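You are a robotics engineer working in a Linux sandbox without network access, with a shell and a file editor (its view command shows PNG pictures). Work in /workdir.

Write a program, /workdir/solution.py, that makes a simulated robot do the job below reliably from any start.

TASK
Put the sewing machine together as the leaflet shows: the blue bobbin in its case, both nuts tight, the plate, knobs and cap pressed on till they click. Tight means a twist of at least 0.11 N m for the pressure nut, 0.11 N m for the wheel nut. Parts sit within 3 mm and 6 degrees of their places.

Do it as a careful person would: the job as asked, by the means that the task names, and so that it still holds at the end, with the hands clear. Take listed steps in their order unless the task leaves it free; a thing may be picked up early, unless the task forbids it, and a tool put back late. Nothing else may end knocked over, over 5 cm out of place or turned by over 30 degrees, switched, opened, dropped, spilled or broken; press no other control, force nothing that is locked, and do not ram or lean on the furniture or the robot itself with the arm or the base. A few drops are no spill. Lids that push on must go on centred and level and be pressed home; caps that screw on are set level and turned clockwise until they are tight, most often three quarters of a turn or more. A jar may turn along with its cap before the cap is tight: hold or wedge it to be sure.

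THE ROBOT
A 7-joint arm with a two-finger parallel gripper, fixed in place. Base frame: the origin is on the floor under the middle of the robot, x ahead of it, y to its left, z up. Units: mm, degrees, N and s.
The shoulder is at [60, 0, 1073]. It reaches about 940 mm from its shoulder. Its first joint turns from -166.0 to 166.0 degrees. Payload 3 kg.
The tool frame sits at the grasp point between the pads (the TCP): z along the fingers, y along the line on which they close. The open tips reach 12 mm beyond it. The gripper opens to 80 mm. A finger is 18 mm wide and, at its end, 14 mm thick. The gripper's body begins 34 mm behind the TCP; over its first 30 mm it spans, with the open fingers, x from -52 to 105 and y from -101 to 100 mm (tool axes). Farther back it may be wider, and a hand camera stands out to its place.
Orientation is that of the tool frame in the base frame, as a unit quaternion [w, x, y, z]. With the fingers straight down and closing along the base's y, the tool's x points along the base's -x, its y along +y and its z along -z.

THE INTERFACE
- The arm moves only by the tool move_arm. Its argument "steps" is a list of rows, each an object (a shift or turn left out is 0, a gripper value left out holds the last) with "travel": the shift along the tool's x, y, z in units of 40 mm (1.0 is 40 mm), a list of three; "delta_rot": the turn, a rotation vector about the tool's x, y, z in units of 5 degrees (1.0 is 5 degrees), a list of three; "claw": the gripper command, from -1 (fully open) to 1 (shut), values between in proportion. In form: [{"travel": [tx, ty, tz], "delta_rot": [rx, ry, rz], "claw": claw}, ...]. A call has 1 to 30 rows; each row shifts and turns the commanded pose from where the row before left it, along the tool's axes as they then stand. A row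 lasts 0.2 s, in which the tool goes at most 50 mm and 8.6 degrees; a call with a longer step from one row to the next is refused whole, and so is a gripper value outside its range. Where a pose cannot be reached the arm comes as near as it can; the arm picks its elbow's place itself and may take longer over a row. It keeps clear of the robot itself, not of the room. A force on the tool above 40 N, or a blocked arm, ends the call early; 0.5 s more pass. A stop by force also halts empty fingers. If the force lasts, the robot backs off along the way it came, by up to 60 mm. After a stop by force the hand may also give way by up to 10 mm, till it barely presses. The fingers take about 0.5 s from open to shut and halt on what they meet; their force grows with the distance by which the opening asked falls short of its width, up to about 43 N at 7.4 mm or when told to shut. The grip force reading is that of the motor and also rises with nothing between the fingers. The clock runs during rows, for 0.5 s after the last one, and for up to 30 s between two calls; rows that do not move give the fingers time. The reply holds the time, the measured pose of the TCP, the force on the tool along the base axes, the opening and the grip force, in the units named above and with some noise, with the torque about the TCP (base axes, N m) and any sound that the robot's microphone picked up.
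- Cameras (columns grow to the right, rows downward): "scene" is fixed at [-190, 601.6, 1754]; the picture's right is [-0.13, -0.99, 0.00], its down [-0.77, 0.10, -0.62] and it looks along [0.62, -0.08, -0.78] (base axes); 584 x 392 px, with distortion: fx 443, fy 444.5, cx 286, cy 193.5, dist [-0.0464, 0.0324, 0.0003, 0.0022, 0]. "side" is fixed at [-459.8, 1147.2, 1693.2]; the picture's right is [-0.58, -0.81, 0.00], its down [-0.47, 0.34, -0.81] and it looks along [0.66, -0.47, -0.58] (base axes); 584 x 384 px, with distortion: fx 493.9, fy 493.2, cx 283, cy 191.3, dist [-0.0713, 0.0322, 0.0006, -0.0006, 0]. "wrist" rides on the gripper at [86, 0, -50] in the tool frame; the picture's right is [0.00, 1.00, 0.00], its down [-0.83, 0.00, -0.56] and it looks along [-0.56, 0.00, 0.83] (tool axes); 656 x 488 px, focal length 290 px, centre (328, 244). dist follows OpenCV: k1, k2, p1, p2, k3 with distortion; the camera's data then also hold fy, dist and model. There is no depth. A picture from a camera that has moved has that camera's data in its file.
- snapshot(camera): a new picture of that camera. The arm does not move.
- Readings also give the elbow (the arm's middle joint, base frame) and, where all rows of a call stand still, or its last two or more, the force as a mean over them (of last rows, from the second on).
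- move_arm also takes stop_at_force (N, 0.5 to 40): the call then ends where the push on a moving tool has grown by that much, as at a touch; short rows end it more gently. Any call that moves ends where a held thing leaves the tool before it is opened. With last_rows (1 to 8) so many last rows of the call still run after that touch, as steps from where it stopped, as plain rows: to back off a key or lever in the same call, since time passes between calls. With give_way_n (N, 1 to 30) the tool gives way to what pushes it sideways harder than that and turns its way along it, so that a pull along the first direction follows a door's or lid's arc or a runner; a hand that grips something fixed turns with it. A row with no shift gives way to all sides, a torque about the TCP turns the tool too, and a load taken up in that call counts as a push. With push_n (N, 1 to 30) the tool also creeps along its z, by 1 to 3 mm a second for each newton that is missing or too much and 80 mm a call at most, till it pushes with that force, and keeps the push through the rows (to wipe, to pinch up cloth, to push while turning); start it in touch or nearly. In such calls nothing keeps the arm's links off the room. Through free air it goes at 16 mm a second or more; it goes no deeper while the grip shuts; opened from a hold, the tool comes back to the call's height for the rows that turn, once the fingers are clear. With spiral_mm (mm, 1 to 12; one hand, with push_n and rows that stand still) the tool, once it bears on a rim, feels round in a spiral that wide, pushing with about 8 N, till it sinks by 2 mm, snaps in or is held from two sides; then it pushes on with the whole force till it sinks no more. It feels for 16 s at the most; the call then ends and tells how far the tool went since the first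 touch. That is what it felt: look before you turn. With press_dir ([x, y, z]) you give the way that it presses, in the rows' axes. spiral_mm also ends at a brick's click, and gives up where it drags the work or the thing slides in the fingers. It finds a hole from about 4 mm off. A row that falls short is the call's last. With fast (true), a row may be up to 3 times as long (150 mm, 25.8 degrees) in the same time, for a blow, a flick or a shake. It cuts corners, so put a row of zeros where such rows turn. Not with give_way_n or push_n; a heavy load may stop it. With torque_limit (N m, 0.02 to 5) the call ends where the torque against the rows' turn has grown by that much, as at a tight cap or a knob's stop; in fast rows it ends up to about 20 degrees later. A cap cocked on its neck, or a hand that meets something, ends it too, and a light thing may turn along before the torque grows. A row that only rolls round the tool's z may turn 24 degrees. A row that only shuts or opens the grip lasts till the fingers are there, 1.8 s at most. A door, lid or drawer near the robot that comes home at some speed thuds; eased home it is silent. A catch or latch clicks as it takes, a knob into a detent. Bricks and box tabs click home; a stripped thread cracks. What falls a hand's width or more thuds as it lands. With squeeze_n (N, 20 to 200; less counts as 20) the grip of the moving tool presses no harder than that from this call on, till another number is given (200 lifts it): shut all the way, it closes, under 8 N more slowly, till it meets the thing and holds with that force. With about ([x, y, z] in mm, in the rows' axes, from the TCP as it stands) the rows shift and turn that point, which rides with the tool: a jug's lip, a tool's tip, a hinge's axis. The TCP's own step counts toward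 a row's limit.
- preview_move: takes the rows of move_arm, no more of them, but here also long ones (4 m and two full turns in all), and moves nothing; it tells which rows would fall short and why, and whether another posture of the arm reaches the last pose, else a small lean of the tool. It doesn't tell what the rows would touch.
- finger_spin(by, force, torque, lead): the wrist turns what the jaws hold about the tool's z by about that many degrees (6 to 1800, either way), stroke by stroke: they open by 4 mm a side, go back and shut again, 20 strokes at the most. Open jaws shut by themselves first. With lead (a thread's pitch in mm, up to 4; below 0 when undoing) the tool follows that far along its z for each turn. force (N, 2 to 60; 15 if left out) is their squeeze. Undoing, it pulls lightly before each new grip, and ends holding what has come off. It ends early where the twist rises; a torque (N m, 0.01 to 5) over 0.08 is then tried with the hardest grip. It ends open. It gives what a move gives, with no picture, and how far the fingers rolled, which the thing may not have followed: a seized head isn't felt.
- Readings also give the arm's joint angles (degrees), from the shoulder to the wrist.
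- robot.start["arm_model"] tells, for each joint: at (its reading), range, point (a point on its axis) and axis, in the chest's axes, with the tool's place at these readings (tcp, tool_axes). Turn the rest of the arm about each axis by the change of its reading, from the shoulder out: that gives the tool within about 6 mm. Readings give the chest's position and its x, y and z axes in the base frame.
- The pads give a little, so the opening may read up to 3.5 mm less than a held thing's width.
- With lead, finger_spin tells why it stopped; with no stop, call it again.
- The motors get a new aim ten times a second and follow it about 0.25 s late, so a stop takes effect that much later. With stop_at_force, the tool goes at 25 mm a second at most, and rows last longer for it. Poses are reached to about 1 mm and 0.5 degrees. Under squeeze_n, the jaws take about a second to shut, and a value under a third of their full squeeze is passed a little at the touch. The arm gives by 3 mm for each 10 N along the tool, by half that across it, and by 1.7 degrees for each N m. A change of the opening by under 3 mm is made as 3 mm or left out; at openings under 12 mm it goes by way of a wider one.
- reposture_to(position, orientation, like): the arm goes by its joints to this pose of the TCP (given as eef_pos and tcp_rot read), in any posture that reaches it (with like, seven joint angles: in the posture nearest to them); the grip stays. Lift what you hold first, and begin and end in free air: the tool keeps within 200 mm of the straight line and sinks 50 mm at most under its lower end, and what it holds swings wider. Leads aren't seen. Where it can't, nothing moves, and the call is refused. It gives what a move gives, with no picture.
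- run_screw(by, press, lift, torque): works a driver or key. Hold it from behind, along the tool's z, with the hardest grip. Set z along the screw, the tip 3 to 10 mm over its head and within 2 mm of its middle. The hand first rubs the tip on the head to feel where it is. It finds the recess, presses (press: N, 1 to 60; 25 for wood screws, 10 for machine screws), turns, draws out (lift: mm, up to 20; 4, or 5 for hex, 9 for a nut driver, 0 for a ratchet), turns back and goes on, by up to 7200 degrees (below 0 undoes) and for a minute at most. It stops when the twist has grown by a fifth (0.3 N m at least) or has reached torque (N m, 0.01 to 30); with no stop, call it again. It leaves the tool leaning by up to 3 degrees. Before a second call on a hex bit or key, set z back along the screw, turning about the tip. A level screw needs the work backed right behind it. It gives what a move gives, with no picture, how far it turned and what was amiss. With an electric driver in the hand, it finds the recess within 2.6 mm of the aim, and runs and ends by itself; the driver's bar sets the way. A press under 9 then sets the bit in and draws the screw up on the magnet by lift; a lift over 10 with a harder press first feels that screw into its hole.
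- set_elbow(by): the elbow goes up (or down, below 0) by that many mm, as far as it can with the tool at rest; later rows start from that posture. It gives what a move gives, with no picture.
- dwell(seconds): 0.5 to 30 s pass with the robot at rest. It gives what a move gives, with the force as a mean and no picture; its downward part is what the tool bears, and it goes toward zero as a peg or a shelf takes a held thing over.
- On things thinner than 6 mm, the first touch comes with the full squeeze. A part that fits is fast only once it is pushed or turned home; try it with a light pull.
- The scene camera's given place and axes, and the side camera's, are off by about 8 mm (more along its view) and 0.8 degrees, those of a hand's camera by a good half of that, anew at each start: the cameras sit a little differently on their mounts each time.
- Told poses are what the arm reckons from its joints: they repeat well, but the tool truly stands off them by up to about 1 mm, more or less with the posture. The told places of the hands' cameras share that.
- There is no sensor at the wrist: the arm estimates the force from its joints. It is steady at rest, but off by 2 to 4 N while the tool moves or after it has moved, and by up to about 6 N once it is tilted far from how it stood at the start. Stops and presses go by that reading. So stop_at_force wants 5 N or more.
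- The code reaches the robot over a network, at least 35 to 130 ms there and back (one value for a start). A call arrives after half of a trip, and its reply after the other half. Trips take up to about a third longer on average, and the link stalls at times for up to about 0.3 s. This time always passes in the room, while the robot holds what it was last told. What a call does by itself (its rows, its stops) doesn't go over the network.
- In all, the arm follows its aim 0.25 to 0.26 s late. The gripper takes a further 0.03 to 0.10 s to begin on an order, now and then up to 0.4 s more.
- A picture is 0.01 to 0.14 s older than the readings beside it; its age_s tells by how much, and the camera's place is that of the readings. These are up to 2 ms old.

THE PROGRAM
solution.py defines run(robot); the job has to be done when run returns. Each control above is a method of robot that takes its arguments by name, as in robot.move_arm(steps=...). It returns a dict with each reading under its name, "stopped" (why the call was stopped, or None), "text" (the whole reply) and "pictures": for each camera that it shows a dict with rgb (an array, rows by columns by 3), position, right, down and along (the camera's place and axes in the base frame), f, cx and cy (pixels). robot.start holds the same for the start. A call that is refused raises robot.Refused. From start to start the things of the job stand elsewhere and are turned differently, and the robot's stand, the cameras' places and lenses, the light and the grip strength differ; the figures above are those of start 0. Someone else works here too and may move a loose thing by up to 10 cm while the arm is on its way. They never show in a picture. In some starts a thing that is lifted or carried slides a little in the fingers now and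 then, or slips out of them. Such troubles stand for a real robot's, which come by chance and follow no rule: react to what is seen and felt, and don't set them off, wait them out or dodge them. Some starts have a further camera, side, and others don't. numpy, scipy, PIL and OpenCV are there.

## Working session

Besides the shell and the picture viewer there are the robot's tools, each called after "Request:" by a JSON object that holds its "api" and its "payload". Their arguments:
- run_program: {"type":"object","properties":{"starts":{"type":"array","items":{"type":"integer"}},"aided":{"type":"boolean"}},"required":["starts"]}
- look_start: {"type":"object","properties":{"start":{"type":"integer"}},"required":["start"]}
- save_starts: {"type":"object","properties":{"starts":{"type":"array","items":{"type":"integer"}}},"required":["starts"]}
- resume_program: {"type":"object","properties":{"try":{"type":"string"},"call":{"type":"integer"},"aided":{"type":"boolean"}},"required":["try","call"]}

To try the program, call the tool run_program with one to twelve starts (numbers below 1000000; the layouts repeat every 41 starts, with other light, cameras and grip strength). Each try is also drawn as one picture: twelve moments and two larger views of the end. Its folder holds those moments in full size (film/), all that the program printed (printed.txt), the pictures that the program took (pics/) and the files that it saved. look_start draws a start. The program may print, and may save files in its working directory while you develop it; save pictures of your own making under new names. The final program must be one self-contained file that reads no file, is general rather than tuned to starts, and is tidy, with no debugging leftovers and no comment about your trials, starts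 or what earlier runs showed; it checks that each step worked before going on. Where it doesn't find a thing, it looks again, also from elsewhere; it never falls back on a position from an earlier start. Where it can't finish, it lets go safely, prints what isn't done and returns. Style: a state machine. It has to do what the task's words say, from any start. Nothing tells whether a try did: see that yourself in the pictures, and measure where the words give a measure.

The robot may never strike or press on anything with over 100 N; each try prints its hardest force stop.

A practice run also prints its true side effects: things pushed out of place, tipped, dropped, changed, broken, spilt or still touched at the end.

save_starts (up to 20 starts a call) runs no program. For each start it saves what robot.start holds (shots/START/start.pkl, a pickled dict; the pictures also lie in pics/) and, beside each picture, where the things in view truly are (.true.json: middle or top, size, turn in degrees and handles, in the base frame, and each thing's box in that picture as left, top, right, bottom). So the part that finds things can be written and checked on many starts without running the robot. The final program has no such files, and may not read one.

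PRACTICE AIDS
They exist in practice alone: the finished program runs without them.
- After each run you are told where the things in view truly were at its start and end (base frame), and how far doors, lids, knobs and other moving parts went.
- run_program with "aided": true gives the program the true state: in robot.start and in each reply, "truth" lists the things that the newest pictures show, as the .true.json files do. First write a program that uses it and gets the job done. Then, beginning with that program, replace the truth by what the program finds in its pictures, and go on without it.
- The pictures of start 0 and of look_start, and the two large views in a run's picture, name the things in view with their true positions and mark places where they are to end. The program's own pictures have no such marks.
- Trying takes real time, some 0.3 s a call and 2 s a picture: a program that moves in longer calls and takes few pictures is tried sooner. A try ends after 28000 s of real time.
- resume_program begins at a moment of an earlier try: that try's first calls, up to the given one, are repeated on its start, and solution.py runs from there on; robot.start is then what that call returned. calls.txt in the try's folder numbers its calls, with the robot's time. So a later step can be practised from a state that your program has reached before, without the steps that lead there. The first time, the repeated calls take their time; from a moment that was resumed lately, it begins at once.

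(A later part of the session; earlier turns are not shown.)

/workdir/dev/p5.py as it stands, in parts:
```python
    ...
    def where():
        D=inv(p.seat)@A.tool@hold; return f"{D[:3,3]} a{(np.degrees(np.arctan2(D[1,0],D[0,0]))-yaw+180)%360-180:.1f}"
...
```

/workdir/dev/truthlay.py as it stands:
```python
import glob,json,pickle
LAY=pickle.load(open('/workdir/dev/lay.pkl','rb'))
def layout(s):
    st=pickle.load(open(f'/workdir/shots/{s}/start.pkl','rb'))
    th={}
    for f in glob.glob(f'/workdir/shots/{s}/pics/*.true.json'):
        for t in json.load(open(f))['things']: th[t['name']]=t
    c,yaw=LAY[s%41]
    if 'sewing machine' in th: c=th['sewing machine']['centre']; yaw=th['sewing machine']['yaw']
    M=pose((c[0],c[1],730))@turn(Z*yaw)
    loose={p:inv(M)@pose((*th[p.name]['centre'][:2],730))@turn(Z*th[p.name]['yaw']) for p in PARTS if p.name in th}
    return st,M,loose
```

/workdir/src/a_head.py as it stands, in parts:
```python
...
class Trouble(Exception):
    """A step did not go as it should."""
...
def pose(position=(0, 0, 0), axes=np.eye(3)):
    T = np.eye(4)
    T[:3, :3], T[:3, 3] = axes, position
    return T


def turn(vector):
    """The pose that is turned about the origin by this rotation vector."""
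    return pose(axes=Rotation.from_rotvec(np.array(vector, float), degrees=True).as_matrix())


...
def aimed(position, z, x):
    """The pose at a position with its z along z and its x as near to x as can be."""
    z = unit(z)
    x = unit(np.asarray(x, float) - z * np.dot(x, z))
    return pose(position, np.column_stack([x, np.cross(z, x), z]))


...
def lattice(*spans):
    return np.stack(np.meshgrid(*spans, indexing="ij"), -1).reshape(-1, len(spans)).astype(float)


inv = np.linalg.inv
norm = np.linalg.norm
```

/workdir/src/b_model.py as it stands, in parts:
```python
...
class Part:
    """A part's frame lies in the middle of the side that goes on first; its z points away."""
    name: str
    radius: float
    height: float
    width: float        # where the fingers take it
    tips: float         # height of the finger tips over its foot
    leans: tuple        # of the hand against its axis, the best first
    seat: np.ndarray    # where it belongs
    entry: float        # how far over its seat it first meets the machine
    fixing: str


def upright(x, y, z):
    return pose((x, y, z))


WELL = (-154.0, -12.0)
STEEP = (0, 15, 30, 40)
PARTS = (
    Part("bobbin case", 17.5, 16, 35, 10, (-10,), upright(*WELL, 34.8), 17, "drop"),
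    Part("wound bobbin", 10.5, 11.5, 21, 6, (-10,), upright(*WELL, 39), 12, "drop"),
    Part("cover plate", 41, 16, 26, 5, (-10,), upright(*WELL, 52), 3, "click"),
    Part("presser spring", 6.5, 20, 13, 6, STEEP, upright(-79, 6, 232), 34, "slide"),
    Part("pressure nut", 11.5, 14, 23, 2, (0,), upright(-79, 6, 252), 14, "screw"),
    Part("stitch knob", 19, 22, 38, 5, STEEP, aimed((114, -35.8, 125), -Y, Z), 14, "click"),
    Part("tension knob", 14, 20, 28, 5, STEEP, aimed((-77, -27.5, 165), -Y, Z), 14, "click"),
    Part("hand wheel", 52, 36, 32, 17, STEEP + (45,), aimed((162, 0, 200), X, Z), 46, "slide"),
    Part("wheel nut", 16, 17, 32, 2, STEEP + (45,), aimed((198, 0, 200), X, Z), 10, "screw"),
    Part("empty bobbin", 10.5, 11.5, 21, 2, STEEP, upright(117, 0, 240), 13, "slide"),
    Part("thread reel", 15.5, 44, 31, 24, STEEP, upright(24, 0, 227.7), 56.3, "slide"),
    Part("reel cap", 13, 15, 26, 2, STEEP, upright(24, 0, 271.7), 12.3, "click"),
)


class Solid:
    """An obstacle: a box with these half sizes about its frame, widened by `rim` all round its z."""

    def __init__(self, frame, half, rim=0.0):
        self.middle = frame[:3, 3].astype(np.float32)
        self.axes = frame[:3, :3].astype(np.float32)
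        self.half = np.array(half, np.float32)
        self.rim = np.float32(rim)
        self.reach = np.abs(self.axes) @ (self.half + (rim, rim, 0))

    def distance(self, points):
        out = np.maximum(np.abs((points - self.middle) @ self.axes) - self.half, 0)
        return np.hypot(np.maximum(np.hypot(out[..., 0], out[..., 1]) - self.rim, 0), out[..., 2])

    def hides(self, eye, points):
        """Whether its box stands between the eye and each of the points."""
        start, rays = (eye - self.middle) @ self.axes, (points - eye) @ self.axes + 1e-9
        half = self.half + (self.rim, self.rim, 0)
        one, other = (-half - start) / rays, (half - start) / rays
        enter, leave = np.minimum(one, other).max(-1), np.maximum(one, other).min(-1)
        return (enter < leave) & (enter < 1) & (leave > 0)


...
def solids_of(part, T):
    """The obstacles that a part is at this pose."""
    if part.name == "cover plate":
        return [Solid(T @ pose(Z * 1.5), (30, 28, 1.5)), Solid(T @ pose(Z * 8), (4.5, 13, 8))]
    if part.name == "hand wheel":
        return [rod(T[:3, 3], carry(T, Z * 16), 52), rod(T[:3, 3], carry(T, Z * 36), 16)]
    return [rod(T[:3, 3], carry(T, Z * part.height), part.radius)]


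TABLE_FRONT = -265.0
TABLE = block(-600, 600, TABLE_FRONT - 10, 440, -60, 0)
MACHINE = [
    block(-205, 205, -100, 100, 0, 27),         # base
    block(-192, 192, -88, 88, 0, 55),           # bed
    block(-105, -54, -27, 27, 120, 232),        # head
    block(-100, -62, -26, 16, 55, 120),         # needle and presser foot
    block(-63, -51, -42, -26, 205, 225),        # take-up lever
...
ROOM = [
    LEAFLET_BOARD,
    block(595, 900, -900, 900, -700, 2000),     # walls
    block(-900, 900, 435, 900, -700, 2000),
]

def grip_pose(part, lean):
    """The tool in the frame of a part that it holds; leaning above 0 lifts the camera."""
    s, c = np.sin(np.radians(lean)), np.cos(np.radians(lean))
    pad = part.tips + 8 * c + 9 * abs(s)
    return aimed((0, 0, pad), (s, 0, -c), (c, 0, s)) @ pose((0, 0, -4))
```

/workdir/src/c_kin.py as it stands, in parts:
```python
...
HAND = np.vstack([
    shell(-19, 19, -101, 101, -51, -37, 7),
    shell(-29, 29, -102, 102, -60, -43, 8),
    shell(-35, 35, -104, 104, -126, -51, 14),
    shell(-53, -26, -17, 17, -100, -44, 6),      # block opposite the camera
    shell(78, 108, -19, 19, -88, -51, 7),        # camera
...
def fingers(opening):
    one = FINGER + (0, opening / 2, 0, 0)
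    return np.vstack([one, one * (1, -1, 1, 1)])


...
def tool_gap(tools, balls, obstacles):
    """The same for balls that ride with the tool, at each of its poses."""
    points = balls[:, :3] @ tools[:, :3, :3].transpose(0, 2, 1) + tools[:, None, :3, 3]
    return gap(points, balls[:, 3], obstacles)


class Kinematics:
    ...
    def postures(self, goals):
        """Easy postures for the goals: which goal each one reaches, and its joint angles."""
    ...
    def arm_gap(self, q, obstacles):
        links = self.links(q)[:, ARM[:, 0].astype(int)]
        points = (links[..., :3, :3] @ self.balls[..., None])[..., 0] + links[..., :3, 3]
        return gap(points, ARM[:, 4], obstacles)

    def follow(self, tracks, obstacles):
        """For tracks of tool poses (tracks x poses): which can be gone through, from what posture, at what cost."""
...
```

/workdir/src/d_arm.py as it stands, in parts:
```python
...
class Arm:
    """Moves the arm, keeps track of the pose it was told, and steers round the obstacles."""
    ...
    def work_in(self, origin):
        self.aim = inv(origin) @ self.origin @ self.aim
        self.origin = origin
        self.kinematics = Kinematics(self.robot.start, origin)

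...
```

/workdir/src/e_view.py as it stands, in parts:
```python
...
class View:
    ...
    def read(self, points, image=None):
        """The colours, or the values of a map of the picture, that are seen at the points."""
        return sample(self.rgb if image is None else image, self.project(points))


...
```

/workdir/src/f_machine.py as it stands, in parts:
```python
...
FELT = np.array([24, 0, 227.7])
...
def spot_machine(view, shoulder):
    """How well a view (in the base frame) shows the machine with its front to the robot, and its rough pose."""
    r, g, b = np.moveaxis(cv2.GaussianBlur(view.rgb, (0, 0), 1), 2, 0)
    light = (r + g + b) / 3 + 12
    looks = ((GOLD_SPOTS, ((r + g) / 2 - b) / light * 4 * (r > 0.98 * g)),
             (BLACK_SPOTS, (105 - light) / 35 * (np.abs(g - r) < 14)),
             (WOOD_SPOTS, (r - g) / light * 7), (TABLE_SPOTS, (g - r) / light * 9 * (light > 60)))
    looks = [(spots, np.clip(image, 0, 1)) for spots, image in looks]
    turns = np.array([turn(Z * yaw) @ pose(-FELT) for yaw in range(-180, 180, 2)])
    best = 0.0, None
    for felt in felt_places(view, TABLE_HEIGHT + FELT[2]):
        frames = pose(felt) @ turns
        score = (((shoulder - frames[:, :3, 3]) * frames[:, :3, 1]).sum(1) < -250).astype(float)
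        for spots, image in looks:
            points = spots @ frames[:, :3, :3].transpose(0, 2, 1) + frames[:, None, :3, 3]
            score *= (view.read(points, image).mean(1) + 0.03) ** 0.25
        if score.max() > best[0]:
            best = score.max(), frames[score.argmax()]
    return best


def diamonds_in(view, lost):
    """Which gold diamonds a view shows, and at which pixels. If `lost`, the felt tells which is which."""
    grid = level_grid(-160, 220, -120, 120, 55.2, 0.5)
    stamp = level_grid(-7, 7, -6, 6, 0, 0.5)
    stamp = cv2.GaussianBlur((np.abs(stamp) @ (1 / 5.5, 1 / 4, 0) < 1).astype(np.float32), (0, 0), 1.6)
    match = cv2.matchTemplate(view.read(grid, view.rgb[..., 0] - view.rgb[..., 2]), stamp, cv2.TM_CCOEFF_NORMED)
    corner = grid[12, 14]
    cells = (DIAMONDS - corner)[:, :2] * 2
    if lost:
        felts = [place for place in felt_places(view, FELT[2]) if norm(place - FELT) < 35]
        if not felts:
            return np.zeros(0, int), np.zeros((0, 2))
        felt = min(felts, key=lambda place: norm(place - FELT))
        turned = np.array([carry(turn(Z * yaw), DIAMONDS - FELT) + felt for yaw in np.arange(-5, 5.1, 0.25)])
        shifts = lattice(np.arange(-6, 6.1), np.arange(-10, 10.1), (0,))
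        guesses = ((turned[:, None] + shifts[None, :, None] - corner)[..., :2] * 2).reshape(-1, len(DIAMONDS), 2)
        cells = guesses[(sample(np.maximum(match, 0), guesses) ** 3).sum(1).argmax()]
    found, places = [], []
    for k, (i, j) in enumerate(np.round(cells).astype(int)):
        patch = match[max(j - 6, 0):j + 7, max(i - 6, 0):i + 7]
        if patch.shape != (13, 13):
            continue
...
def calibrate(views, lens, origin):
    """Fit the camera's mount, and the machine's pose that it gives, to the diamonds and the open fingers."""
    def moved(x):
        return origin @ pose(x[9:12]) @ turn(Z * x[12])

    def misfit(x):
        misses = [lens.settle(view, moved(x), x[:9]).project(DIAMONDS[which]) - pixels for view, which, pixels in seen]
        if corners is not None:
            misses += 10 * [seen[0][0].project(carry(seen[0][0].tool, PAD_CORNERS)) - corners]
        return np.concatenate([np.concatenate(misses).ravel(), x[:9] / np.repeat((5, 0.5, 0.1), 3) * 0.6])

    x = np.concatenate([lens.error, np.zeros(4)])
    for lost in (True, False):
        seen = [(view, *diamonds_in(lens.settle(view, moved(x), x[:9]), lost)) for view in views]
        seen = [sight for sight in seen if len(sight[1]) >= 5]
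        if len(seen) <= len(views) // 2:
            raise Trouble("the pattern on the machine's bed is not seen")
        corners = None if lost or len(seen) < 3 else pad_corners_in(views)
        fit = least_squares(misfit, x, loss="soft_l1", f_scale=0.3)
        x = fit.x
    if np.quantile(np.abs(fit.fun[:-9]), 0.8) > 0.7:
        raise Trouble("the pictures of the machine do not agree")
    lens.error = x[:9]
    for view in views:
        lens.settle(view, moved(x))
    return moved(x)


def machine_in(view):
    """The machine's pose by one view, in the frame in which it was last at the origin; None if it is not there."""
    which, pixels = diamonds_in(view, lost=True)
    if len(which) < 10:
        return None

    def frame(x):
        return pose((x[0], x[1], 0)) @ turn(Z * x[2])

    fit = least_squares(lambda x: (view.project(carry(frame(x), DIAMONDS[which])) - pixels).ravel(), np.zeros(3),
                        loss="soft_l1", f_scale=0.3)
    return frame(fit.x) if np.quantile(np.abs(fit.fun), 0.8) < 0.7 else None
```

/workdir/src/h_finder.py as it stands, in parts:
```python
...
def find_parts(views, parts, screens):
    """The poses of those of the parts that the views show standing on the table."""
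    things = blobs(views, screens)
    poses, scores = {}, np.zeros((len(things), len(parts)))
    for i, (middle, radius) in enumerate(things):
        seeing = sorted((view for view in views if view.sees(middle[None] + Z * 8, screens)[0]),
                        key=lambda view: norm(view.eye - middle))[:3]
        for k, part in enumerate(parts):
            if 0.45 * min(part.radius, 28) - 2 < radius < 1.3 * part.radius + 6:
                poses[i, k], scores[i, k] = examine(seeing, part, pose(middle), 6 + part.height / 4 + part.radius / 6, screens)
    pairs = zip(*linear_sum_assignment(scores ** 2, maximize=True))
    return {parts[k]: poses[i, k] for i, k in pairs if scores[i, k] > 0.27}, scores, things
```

View /tmp/a.png

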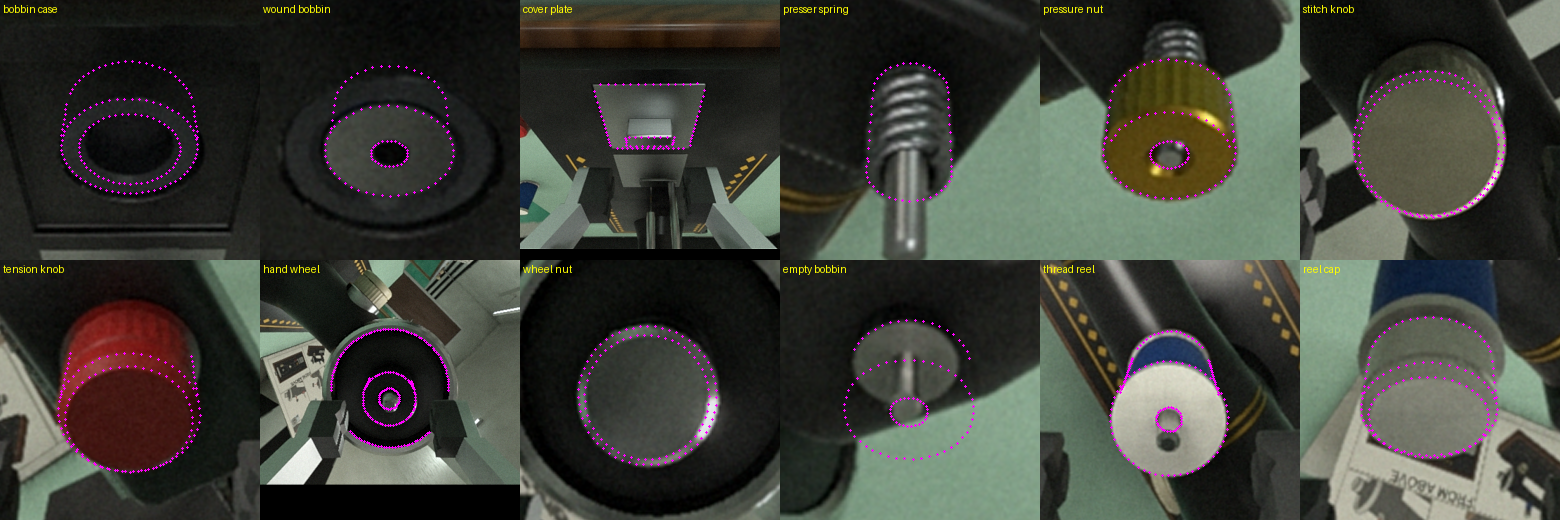

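```bash
cd /workdir && python3 - <<'EOF'
s=open('src/b_model.py').read()
a=s.index('WELL = '); b=s.index('class Solid')
s=s[:a]+'''WELL = (-154.0, -12.0)
STEEP = (0, 15, 30, 40)
PARTS = (
    Part("bobbin case", 17.5, 16, 35, 10, (-10,), upright(*WELL, 34.8), 17, 11, "drop"),
    Part("wound bobbin", 10.5, 11.5, 21, 6, (-10,), upright(*WELL, 39), 12, 8.5, "drop"),
    Part("cover plate", 41, 16, 26, 5, (-10,), upright(*WELL, 52), 3, 1, "click"),
    Part("presser spring", 6.5, 20, 13, 6, STEEP, upright(-79, 6, 232), 34, 0, "slide"),
    Part("pressure nut", 11.5, 14, 23, 2, (0,), upright(-79, 6, 252), 14, 6, "screw"),
    Part("stitch knob", 19, 22, 38, 5, STEEP, aimed((114, -35.8, 125), -Y, Z), 14, 2, "click"),
    Part("tension knob", 14, 20, 28, 5, STEEP, aimed((-77, -27.5, 165), -Y, Z), 14, 2, "click"),
    Part("hand wheel", 52, 36, 34.5, 17, STEEP + (45,), aimed((161.3, 0, 200), X, Z), 47, 0, "slide"),
    Part("wheel nut", 16, 17, 32, 2, STEEP + (45,), aimed((197.5, 0, 200), X, Z), 11, 7.5, "screw"),
    Part("empty bobbin", 10.5, 11.5, 21, 2, STEEP, upright(117, 0, 240), 13, 0, "slide"),
    Part("thread reel", 15.5, 44, 31, 24, STEEP, upright(24, 0, 227.7), 56.3, 0, "slide"),
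    Part("reel cap", 13, 15, 26, 2, STEEP, upright(24, 0, 271.7), 12.3, 2, "click"),
)
CASE, BLUE_BOBBIN, PLATE, SPRING, PRESSURE_NUT, _, _, WHEEL, WHEEL_NUT, EMPTY_BOBBIN, REEL, CAP = PARTS
PITCHES = {PRESSURE_NUT: 1.0, WHEEL_NUT: 1.25}


'''+s[b:]
s=s.replace('''    fixing: str
''','''    rest: float         # how far over its seat a light push leaves it
    fixing: str
''')
s=s.replace('part.name == "cover plate"','part is PLATE').replace('part.name == "hand wheel"','part is WHEEL')
a=s.index('def grip_pose')
s=s[:a]+'''def grip_pose(part, lean, tilt=0):
    """The tool in the frame of a part that it holds; leaning above 0 lifts the camera, tilting lifts one finger."""
    s, c = np.sin(np.radians(lean)), np.cos(np.radians(lean))
    tips = max(part.tips, 1.5 + (part.width / 2 + 19) * np.sin(np.radians(abs(tilt))))
    return pose(Z * (tips + 8 * c + 9 * abs(s))) @ turn(X * tilt) @ aimed((0, 0, 0), (s, 0, -c), (c, 0, s)) @ pose(Z * -4)
'''
open('src/b_model.py','w').write(s)
for f in ('src/g_outline.py','src/h_finder.py'):
    s=open(f).read().replace('part.name == "cover plate"','part is PLATE'); open(f,'w').write(s)
s=open('src/h_finder.py').read()
s=s.replace("> 0.27}, scores, things","> 0.3}")
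open('src/h_finder.py','w').write(s)
s=open('src/f_machine.py').read()
s=s.replace('''        if not felts:
            return np.zeros(0, int), np.zeros((0, 2))
        felt = min(felts, key=lambda place: norm(place - FELT))
''','''        felt = min(felts, key=lambda place: norm(place - FELT), default=FELT) if lost == "far" else FELT
''')
s=s.replace('''def diamonds_in(view, lost):
    """Which gold diamonds a view shows, and at which pixels. If `lost`, the felt tells which is which."""''','''def diamonds_in(view, lost):
    """Which gold diamonds a view shows, and at which pixels, if the machine is lost "far", "near" or not at all."""''')
s=s.replace("for lost in (True, False):",'for lost in ("far", None):').replace("diamonds_in(view, lost=True)",'diamonds_in(view, lost="near")')
open('src/f_machine.py','w').write(s)
EOF
cat > src/i_plan.py <<'EOF'


# ---------------------------------------------------------------- planning grips

HOVER = 55.0        # over a grip on the table
STANDOFF = 40.0     # from where a part meets the machine
SLACK = 14.0        # by which the fingers open wider than a part
STROKE = 45.0       # to either side, of a leaning hand that turns a nut
YAWS = np.arange(0, 360, 15)
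ODD_GRIPS = [(lean, tilt) for tilt in (0, 8, -8, 15, -15) for lean in (0, 15, 30, 45, 55)]


@dataclass
class Way:
    """Tool poses to go through; the arm travels to the first one in the posture `joints`."""
    cost: float
    track: np.ndarray
    joints: np.ndarray


@dataclass
class Grip:
    way: Way
    hold: np.ndarray    # the part in the tool's frame
    width: float
    direct: bool        # whether the part can be mounted from this grip


def is_axial(hold):
    """Whether a part is held along the tool's z."""
    return hold[2, 2] < -0.99


class Planner:
    """Knows where the parts are, and finds ways for the arm among them."""

    def __init__(self, arm):
        self.arm = arm
        self.loose = {}
        self.mounted = []

    def solids(self, but=None):
        poses = {**self.loose, **{part: part.seat for part in self.mounted}}
        return [solid for part, T in poses.items() if part is not but for solid in solids_of(part, T)]

    def obstacles(self, but=None):
        return MACHINE + ROOM + self.solids(but)

    def best_way(self, tracks, balls, obstacles, least=3.0, extra=0.0):
        """The easiest of the tracks (tracks x poses) on which the balls keep `least` from the obstacles, or None."""
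        tracks = np.array(tracks)
        room = np.min([np.minimum(tool_gap(tools, balls, obstacles), tool_gap(tools, HAND, [TABLE]))
                       for tools in tracks.swapaxes(0, 1)], 0)
        free = np.flatnonzero(room > least)
        if not len(free):
            return None
        index, q, cost = self.arm.kinematics.follow(tracks[free], obstacles + [TABLE])
        if not len(index):
            return None
        index = free[index]
        cost = cost + (np.maximum(15 - room[index], 0) / 6) ** 2 + np.broadcast_to(extra, len(tracks))[index]
        cost += (np.abs(q - self.arm.joints) * (1, 1, 1, 1, 0.6, 0.6, 0.3)).max(1) / 150
        return Way(cost.min(), tracks[index[cost.argmin()]], q[cost.argmin()])

    def table_way(self, T, hold, width, yaws, obstacles):
        """Down to a part that stands at T, or is to stand there."""
        tracks = [[pose(Z * height) @ T @ turn(Z * yaw) @ inv(hold) for height in (HOVER, 25, 0)] for yaw in yaws]
        return self.best_way(tracks, np.vstack([HAND, fingers(width + SLACK)]), obstacles)

    def seat_way(self, part, hold):
        """Along a part's axis to its seat."""
        stations = [(part.entry + STANDOFF, 0), (part.entry, 0), (part.rest if part.fixing == "drop" else 0, 0)]
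        if part.fixing == "screw" and not is_axial(hold):
            stations += [(0, STROKE * share) for share in (-0.5, -1, -0.5, 0, 0.5, 1)]
        yaws = (180,) if part in (CASE, BLUE_BOBBIN, PLATE) else YAWS
        tracks = [[part.seat @ pose(Z * height) @ turn(Z * (yaw + angle)) @ inv(hold) for height, angle in stations]
                  for yaw in yaws]
        return self.best_way(tracks, HAND, self.obstacles(part))

    def direct_grip(self, part, T, obstacles):
        """The best grip from which a part at T can be mounted, or None."""
        best, least = None, np.inf
        for rank, lean in enumerate(part.leans):
            hold = inv(grip_pose(part, lean))
            mount = rank < least and self.seat_way(part, hold)
            way = mount and self.table_way(T, hold, part.width, (0, 180) if part is PLATE else YAWS, obstacles)
            if way and way.cost + mount.cost + rank < least:
                best, least = Grip(way, hold, part.width, True), way.cost + mount.cost + rank
        return best

    def odd_grip(self, part, T, obstacles):
        """A grip by which a part at T can at least be taken to a handier place, or None."""
        takes = [(part.width, YAWS)] if part is not PLATE else [(part.width, (0, 180)), (HANDLE_THICKNESS, (90, 270))]
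        best, least = None, np.inf
        for rank, (lean, tilt) in enumerate(ODD_GRIPS):
            for width, yaws in takes:
                grip = turn(Z * yaws[0]) @ grip_pose(part, lean, tilt)
                way = rank / 2 < least and self.table_way(T, inv(grip), width, np.subtract(yaws, yaws[0]), obstacles)
                if way and way.cost + rank / 2 < least:
                    level = pose(grip[:3, 3], (turn(Z * yaws[0]) @ grip_pose(part, lean))[:3, :3])
                    best, least = Grip(way, inv(pose(grip[:3, 3] * (1, 1, 0)) @ pose(grip[:3, 3] * (0, 0, 1), level[:3, :3])), width, False), way.cost + rank / 2
        return best

    def shut_in_by_wheel(self):
        """The loose parts that will be hard to get at once the wheel is on."""
        wheel = solids_of(WHEEL, WHEEL.seat) + solids_of(WHEEL_NUT, WHEEL_NUT.seat)
        return [part for part, T in self.loose.items() if part is not WHEEL and norm(T[:2, 3] - WHEEL.seat[:2, 3]) < 260
                and not self.direct_grip(part, T, MACHINE + ROOM + wheel)]

    def handy_place(self, part, hold, width):
        """A way to set a held part down where it can be taken for mounting."""
        obstacles = self.obstacles(part)
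        later = obstacles + solids_of(WHEEL, WHEEL.seat) * (PARTS.index(part) > PARTS.index(WHEEL))
        spots = lattice(np.arange(-420, 421, 20), np.arange(TABLE_FRONT + 35 + part.radius, 1, 15), (10,))
        room = np.min([solid.distance(spots) for solid in obstacles], 0) - part.radius
        away = norm((spots - self.arm.kinematics.shoulder)[:, :2], axis=1)
        score = np.where(room > 20, np.minimum(room, 70) - np.abs(away - 500) / 6, -np.inf)
        for _ in range(14):
            if np.isfinite(score.max()):
                spot = spots[score.argmax()] * (1, 1, 0)
                score[norm(spots - spot, axis=1) < 55] = -np.inf
                for yaws in [(yaw, yaw + 180) for yaw in range(0, 180, 30)] if part is PLATE else [YAWS]:
                    way = self.table_way(pose(spot), hold, width, yaws, obstacles)
                    if way and self.direct_grip(part, way.track[-1] @ hold, later):
                        return way
        raise Trouble("there is no free place to set it down")
EOF
python3 - <<'EOF'
s=open('/workdir/src/i_plan.py').read()
a=s.index('                grip = turn(Z * yaws[0])'); b=s.index('        return best\n\n    def shut_in')
s=s[:a]+'''                grip = turn(Z * offset) @ grip_pose(part, lean, tilt)
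                way = rank / 2 < least and self.table_way(T, inv(grip), width, yaws, obstacles)
                if way and way.cost + rank / 2 < least:
                    squared = turn(Z * offset) @ grip_pose(replace(part, tips=tips_of(part, tilt)), lean)
                    best, least = Grip(way, inv(squared), width, False), way.cost + rank / 2
'''+s[b:]
s=s.replace('''takes = [(part.width, YAWS)] if part is not PLATE else [(part.width, (0, 180)), (HANDLE_THICKNESS, (90, 270))]''','''yaws = (0, 180) if part is PLATE else YAWS
        takes = [(part.width, 0)] + [(HANDLE_THICKNESS, 90)] * (part is PLATE)''').replace("for width, yaws in takes:","for width, offset in takes:")
s=s.replace("grip_pose(replace(part, tips=tips_of(part, tilt)), lean)","grip_pose(part, lean, tilt, squared=True)")
open('/workdir/src/i_plan.py','w').write(s)
s=open('/workdir/src/b_model.py').read()
a=s.index('def grip_pose')
s=s[:a]+'''def grip_pose(part, lean, tilt=0, squared=False):
    """The tool in the frame of a part that it takes; leaning above 0 lifts the camera, tilting lifts one finger.

    Shutting the fingers takes the tilt out: the part is then `squared` to the pads.
    """
    s, c = np.sin(np.radians(lean)), np.cos(np.radians(lean))
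    tips = max(part.tips, 1.5 + (part.width / 2 + 19) * np.sin(np.radians(abs(tilt))))
    pads = pose(Z * (tips + 8 * c + 9 * abs(s))) @ turn(X * (0 if squared else tilt))
    return pads @ aimed((0, 0, 0), (s, 0, -c), (c, 0, s)) @ pose(Z * -4)
'''
s=s.replace("PITCHES = ","HANDLE_THICKNESS = 9.0\nPITCHES = ")
open('/workdir/src/b_model.py','w').write(s)
EOF
cat > dev/t7.py <<'EOF'
exec(open('/workdir/dev/lib.py').read())
class R:
    def __init__(s,st): s.start=st
rng=[int(a) for a in sys.argv[1:]]
for s in rng:
    st,M,loose=layout(s); A=Arm(R(st)); A.work_in(M); P=Planner(A); P.loose=dict(loose); out=f'{s:2d} n{len(loose)}'; t=time.time()
    def stage(p):
        g=P.odd_grip(p,P.loose[p],P.obstacles(p))
        if not g: return f' [{p.name}: NO GRIP]'
        G=g.way.track[-1]; o=f' [{p.name} w{g.width:.0f} lean{np.degrees(np.arccos(-G[2,2])):.0f} tilt{np.degrees(np.arcsin(G[2,1])):.0f} c{g.way.cost:.1f}'
        try: w=P.handy_place(p,g.hold,g.width)
        except Trouble: return o+' NO PLACE]'
        P.loose[p]=w.track[-1]@g.hold; return o+f' ->{P.loose[p][:2,3].round()}]'
    for p in PARTS:
        if p is WHEEL:
            for q in P.shut_in_by_wheel(): out+=' early'+stage(q)
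        if p in P.loose:
            g=P.direct_grip(p,P.loose[p],P.obstacles(p))
            if not g: out+=stage(p); g=P.direct_grip(p,P.loose[p],P.obstacles(p))
            if g: out+=f' {np.degrees(np.arccos(-g.hold[2,2])):.0f}:{g.way.cost:.0f}'
            del P.loose[p]
        P.mounted.append(p)
    print(out,f't{time.time()-t:.0f}',flush=True)
EOF
export OMP_NUM_THREADS=1 OPENBLAS_NUM_THREADS=1; (python3 dev/t7.py $(seq 0 2 40) > /tmp/o1 2>&1 &) ; python3 dev/t7.py $(seq 1 2 40) > /tmp/o2 2>&1; sleep 25; cat /tmp/o1 /tmp/o2 | sort -n
```

```text
  G=g.way.track[-1]; o=f' [{p.name} w{g.width:.0f} lean{np.degrees(np.arccos(-G[2,2])):.0f} tilt{np.degrees(np.arcsin(G[2,1])):.0f} c{g.way.cost:.1f}'
 0 n12 10:0 10:0 [cover plate w26 lean30 tilt0 c0.7 ->[ -80. -189.]] 10:1 0:0 0:1 30:1 15:0 early [wheel nut w32 lean0 tilt0 c0.5 NO PLACE] 30:1 [wheel nut w32 lean0 tilt0 c0.5 NO PLACE] 0:1 0:0 30:1 t22
/workdir/dev/t7.py:10: RuntimeWarning: invalid value encountered in arccos
 1 n12 10:0 10:1 10:0 0:0 0:0 15:0 30:0 30:0 15:0 0:0 0:0 40:1 t4
 2 n12 10:1 10:0 10:0 0:0 0:1 30:1 15:0 15:0 15:0 0:0 0:0 40:2 t4
 3 n12 10:0 [wound bobbin w21 lean33 tilt15 c1.7 ->[ 420. -220.]] 10:0 10:1 0:0 0:4 0:0 0:0 15:1 0:0 0:0 0:0 15:0 t3
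 4 n12 10:0 10:1 10:0 0:0 0:0 0:0 15:0 early [wheel nut: NO GRIP] 30:1 [wheel nut: NO GRIP] 0:0 0:0 30:1 t7
 5 n12 [bobbin case w35 lean30 tilt0 c0.7 ->[ 140. -212.]] 10:0 10:0 10:1 0:1 0:2 30:1 15:1 40:2 40:1 15:1 0:0 40:1 t5
 6 n12 10:0 10:0 10:3 30:1 0:0 30:1 15:0 30:1 0:0 0:0 0:0 0:0 t4
 7 n12 10:0 10:0 [cover plate w9 lean0 tilt0 c0.3 ->[-320. -189.]] 10:1 0:1 0:0 0:0 15:0 early [wheel nut w32 lean30 tilt0 c0.6 NO PLACE] 40:1 [wheel nut w32 lean30 tilt0 c0.6 NO PLACE] 0:0 0:0 0:0 t21
 8 n12 10:0 10:0 10:0 0:0 0:0 0:0 30:0 30:0 15:0 0:1 0:0 30:1 t4
 9 n12 10:0 10:0 10:0 0:0 0:0 30:0 15:0 [hand wheel w34 lean46 tilt-8 c5.5 ->[-300. -178.]] 15:0 15:0 30:2 0:0 0:0 t6
10 n12 10:0 10:0 10:1 15:1 0:0 15:0 30:1 early [wheel nut w32 lean0 tilt0 c0.4 NO PLACE] 40:3 [wheel nut w32 lean0 tilt0 c0.4 NO PLACE] 0:1 0:0 0:0 t22
11 n12 10:0 10:0 10:0 15:2 0:1 15:0 15:0 15:0 0:1 0:2 0:0 0:0 t4
12 n12 10:0 10:3 10:1 0:1 0:0 0:0 15:0 0:1 0:0 0:1 0:0 15:1 t3
13 n12 10:1 10:0 10:0 0:0 0:1 40:0 30:0 0:1 15:1 0:1 0:0 0:1 t4
14 n12 10:0 10:0 10:0 0:0 0:0 0:0 15:0 early [wheel nut w32 lean0 tilt0 c0.4 NO PLACE] 40:1 [wheel nut w32 lean0 tilt0 c0.4 NO PLACE] 0:0 0:0 0:0 t21
15 n12 10:1 10:0 10:0 0:1 0:0 30:1 15:0 30:1 [wheel nut w32 leannan tilt0 c0.5 NO PLACE] 0:0 0:0 0:2 t13
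16 n12 10:0 10:0 10:0 0:0 0:0 0:0 30:1 30:1 45:1 0:0 0:0 0:0 t3
17 n12 10:0 [wound bobbin w21 lean21 tilt15 c3.4 ->[ 120. -220.]] 10:0 10:0 15:1 0:1 30:1 15:0 15:0 15:0 15:1 30:1 0:0 t5
18 n12 10:0 10:0 10:1 0:0 0:1 15:0 15:0 30:0 15:0 0:0 0:0 0:0 t4
19 n12 10:1 10:1 10:1 15:1 0:0 15:0 15:0 40:1 30:1 0:0 0:0 0:0 t5
20 n12 10:0 10:0 10:3 0:2 0:0 0:0 15:1 0:0 0:0 0:1 0:0 0:0 t2
21 n12 10:1 10:0 10:1 30:4 0:0 0:0 0:0 15:1 0:0 15:1 0:0 0:0 t3
22 n12 10:0 10:0 10:1 0:0 0:0 30:1 15:0 15:1 15:0 15:1 0:0 0:0 t3
23 n12 10:0 [wound bobbin w21 lean30 tilt0 c0.6 ->[ -40. -220.]] 10:0 10:1 0:1 0:0 0:0 0:0 30:1 0:0 0:0 0:1 0:0 t4
24 n12 10:0 10:1 10:0 15:1 0:2 30:0 30:0 0:0 0:0 0:0 15:0 15:1 t4
25 n12 10:1 10:1 10:0 0:0 0:0 15:0 30:1 30:1 45:1 0:1 0:0 0:0 t3
26 n12 10:0 10:1 10:4 0:0 0:0 30:0 15:0 15:0 0:0 0:0 0:0 0:0 t3
27 n12 10:0 10:0 [cover plate w26 lean15 tilt0 c1.9 ->[-280. -189.]] 10:0 0:0 [pressure nut w23 lean15 tilt0 c2.3 ->[-180. -204.]] 0:0 40:0 30:1 15:1 0:0 0:1 0:0 0:0 t4
28 n12 10:0 10:0 10:1 0:1 0:0 30:0 15:1 0:0 0:0 0:1 0:0 30:1 t3
29 n12 10:1 10:0 10:1 0:0 0:0 30:0 15:1 15:1 0:0 0:0 15:1 0:0 t4
30 n12 10:0 10:0 10:0 15:0 0:4 0:1 15:0 30:1 45:1 0:0 0:0 0:1 t5
31 n12 10:0 10:0 [cover plate w9 lean0 tilt0 c0.6 ->[-340. -174.]] 10:0 0:1 0:2 30:1 30:1 15:1 15:1 0:1 0:0 0:1 t4
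32 n12 10:0 10:0 10:4 0:1 0:0 15:0 30:1 30:1 45:1 0:0 0:0 0:0 t4
33 n12 10:0 10:1 10:0 0:0 0:0 0:0 30:0 15:1 15:0 0:0 0:0 0:0 t3
34 n12 10:0 10:0 10:0 0:1 0:2 15:1 30:1 40:2 30:1 0:1 0:1 0:0 t5
35 n12 10:0 10:0 10:0 0:0 0:0 15:0 15:0 0:0 0:1 0:1 0:0 0:1 t3
36 n12 10:0 10:0 10:0 0:1 0:0 30:1 15:0 15:0 15:0 0:0 0:1 0:0 t4
37 n12 10:0 10:0 10:0 0:0 0:4 15:0 15:0 early [wheel nut w32 lean30 tilt0 c1.4 NO PLACE] 40:1 [wheel nut w32 lean45 tilt0 c0.7 NO PLACE] 0:0 0:0 0:0 t21
38 n12 10:0 10:0 10:1 0:1 0:1 15:0 0:1 0:1 0:0 0:0 0:0 15:1 t3
39 n12 10:0 10:0 10:3 0:0 0:2 0:2 0:0 0:0 0:0 0:0 0:1 0:2 t3
40 n12 10:0 10:1 10:0 0:1 0:0 30:0 15:0 early [reel cap w26 lean45 tilt0 c0.7 ->[ -20. -187.]] 15:0 15:0 15:1 0:0 0:0 t4
```

```bash
cd /workdir && cat > /tmp/v.py <<'EOF'
exec(open('/workdir/dev/lib.py').read())
class R:
    def __init__(s,st): s.start=st
for s in (0,7,10,14,15,37,4,5,9,16):
    st,M,loose=layout(s); A=Arm(R(st)); A.work_in(M); P=Planner(A); P.mounted=list(PARTS[:8]); out=f'{s:2d} sh{A.kinematics.shoulder[:2].round()} '
    for lean in (30,40,45,50,60):
        hold=inv(grip_pose(WHEEL_NUT,lean)); best=''
        for STROKE in (45,37,30,22,15):
            w=P.seat_way(WHEEL_NUT,hold)
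            if w: best=f'{STROKE}:{w.cost:.1f}'; break
        out+=f' | {lean} {best}'
    print(out,flush=True)
st,M,loose=layout(4); print(loose[WHEEL_NUT][:2,3],loose[WHEEL][:2,3]); A=Arm(R(st)); A.work_in(M); P=Planner(A); P.loose=dict(loose); p=WHEEL_NUT
for lean in (0,15,30,40,45,50):
    o=''
    for tilt in (0,8,15,22,30):
        ws=[P.table_way(loose[p],inv(grip_pose(p,lean,t)),p.width,np.arange(0,360,7.5),P.obstacles(p)) for t in (tilt,-tilt)]; o+=f' {tilt}:'+','.join(f'{w.cost:.1f}' if w else '-' for w in ws)
    print(lean,o)
EOF
python3 /tmp/v.py
```

```text
 0 sh[  -3. -732.]  | 30 37:7.2 | 40 30:1.8 | 45 37:4.6 | 50 37:3.9 | 60 37:4.5
 7 sh[-103. -683.]  | 30  | 40 37:7.4 | 45 30:1.7 | 50 37:4.0 | 60 37:4.9
10 sh[ -53. -733.]  | 30  | 40 37:8.0 | 45 30:5.7 | 50 30:2.1 | 60 37:4.2
14 sh[-103. -682.]  | 30  | 40 37:7.4 | 45 30:1.7 | 50 37:4.1 | 60 45:7.2
15 sh[  -3. -732.]  | 30 37:7.2 | 40 30:1.8 | 45 37:4.6 | 50 37:3.9 | 60 37:4.5
37 sh[-103. -683.]  | 30  | 40 37:7.3 | 45 30:1.7 | 50 37:4.1 | 60 45:7.3
 4 sh[ -53. -633.]  | 30 45:4.9 | 40 45:4.1 | 45 45:3.5 | 50 45:2.2 | 60 45:2.3
 5 sh[  47. -732.]  | 30 37:4.1 | 40 45:6.2 | 45 45:6.9 | 50 45:7.9 | 60 37:3.6
 9 sh[  56. -707.]  | 30 45:5.2 | 40 45:6.3 | 45 45:7.0 | 50 37:1.7 | 60 37:1.7
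16 sh[ -90. -609.]  | 30 45:4.7 | 40 45:5.2 | 45 45:2.6 | 50 45:3.7 | 60 45:2.1
[177.93 149.5 ] [420.47 -61.92]
0  0:-,- 8:-,- 15:-,- 22:-,- 30:-,-
15  0:-,- 8:-,- 15:-,- 22:-,- 30:-,-
30  0:-,- 8:-,- 15:-,- 22:-,- 30:-,-
40  0:-,- 8:-,- 15:-,- 22:-,- 30:-,-
45  0:-,- 8:-,- 15:-,- 22:-,- 30:-,-
50  0:-,- 8:-,- 15:-,- 22:-,- 30:-,-
```

```bash
cd /workdir && cat > /tmp/v.py <<'EOF'
exec(open('/workdir/dev/lib.py').read())
class R:
    def __init__(s,st): s.start=st
st,M,loose=layout(4); A=Arm(R(st)); A.work_in(M); P=Planner(A); P.loose=dict(loose); p=WHEEL_NUT; K=A.kinematics; print(K.shoulder,K.low,K.high)
ob=P.obstacles(p); res=[]
for lean in (-45,-35,30,40,45,50,55,60):
  for tilt in (0,8,-8,16,-16,24,-24):
   for tips in (2,6,9):
    import dataclasses
    G=grip_pose(dataclasses.replace(p,tips=tips),lean,tilt); tools=np.array([loose[p]@turn(Z*y)@G for y in np.arange(0,360,7.5)])
    balls=np.vstack([HAND,fingers(p.width+14)]); room=np.minimum(tool_gap(tools,balls,ob),tool_gap(tools,HAND,[TABLE])); f=np.flatnonzero(room>0)
    if not len(f): continue
    i,q=K.postures(tools[f])
    if not len(i): continue
    g=K.arm_gap(q,ob+[TABLE]); k=np.argmax(np.minimum(g,room[f][i]*3)); res.append((min(g[k],room[f][i[k]]*3),lean,tilt,tips,f[i[k]]*7.5,g[k],room[f][i[k]],*q[k]))
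res=np.array(sorted(res,reverse=True)); print(res[:14].round(0))
EOF
python3 /tmp/v.py
```

```text
[ -52.74 -632.69  343.2 ] [-164.  -99. -164.    6. -164.  -33. -209.] [164.  99. 164. 174. 164. 179. 119.]
[[ -16.   40.   24.    9.  338.  -16.    7.   16.   87.   12.   28.   37.   66.  113.]
 [ -16.   40.   24.    6.  338.  -16.    7.   16.   87.   12.   28.   37.   66.  113.]
 [ -16.   40.   24.    2.  338.  -16.    7.   16.   87.   12.   28.   37.   66.  113.]
 [ -19.   45.   24.    9.  338.  -19.    2.   19.   80.    2.   41.   55.   62.  104.]
 [ -19.   45.   24.    6.  338.  -19.    2.   19.   80.    2.   41.   55.   62.  104.]
 [ -19.   45.   24.    2.  338.  -19.    2.   19.   80.    2.   41.   55.   62.  104.]
 [ -25.   45.  -24.    9.  240.  -25.    3.   47.   84.  -25.   38.  -29.   60. -109.]
 [ -25.   45.  -24.    6.  240.  -25.    3.   47.   84.  -25.   38.  -29.   60. -109.]
 [ -25.   45.  -24.    2.  240.  -25.    3.   47.   84.  -25.   38.  -29.   60. -109.]
 [ -31.  -35.  -24.    9.  150.  -31.    1.   12.   80.   22.   43.   25.   55.  -60.]
 [ -31.  -35.  -24.    6.  150.  -31.    1.   12.   80.   22.   43.   25.   55.  -60.]
 [ -31.  -35.  -24.    2.  150.  -31.    1.   12.   80.   22.   43.   25.   55.  -60.]
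 [ -37.  -35.  -16.    9.  158.  -37.    4.   10.   80.   26.   45.   15.   52.  -66.]
 [ -37.  -35.  -16.    6.  158.  -37.    4.   10.   80.   26.   45.   15.   52.  -66.]]
```

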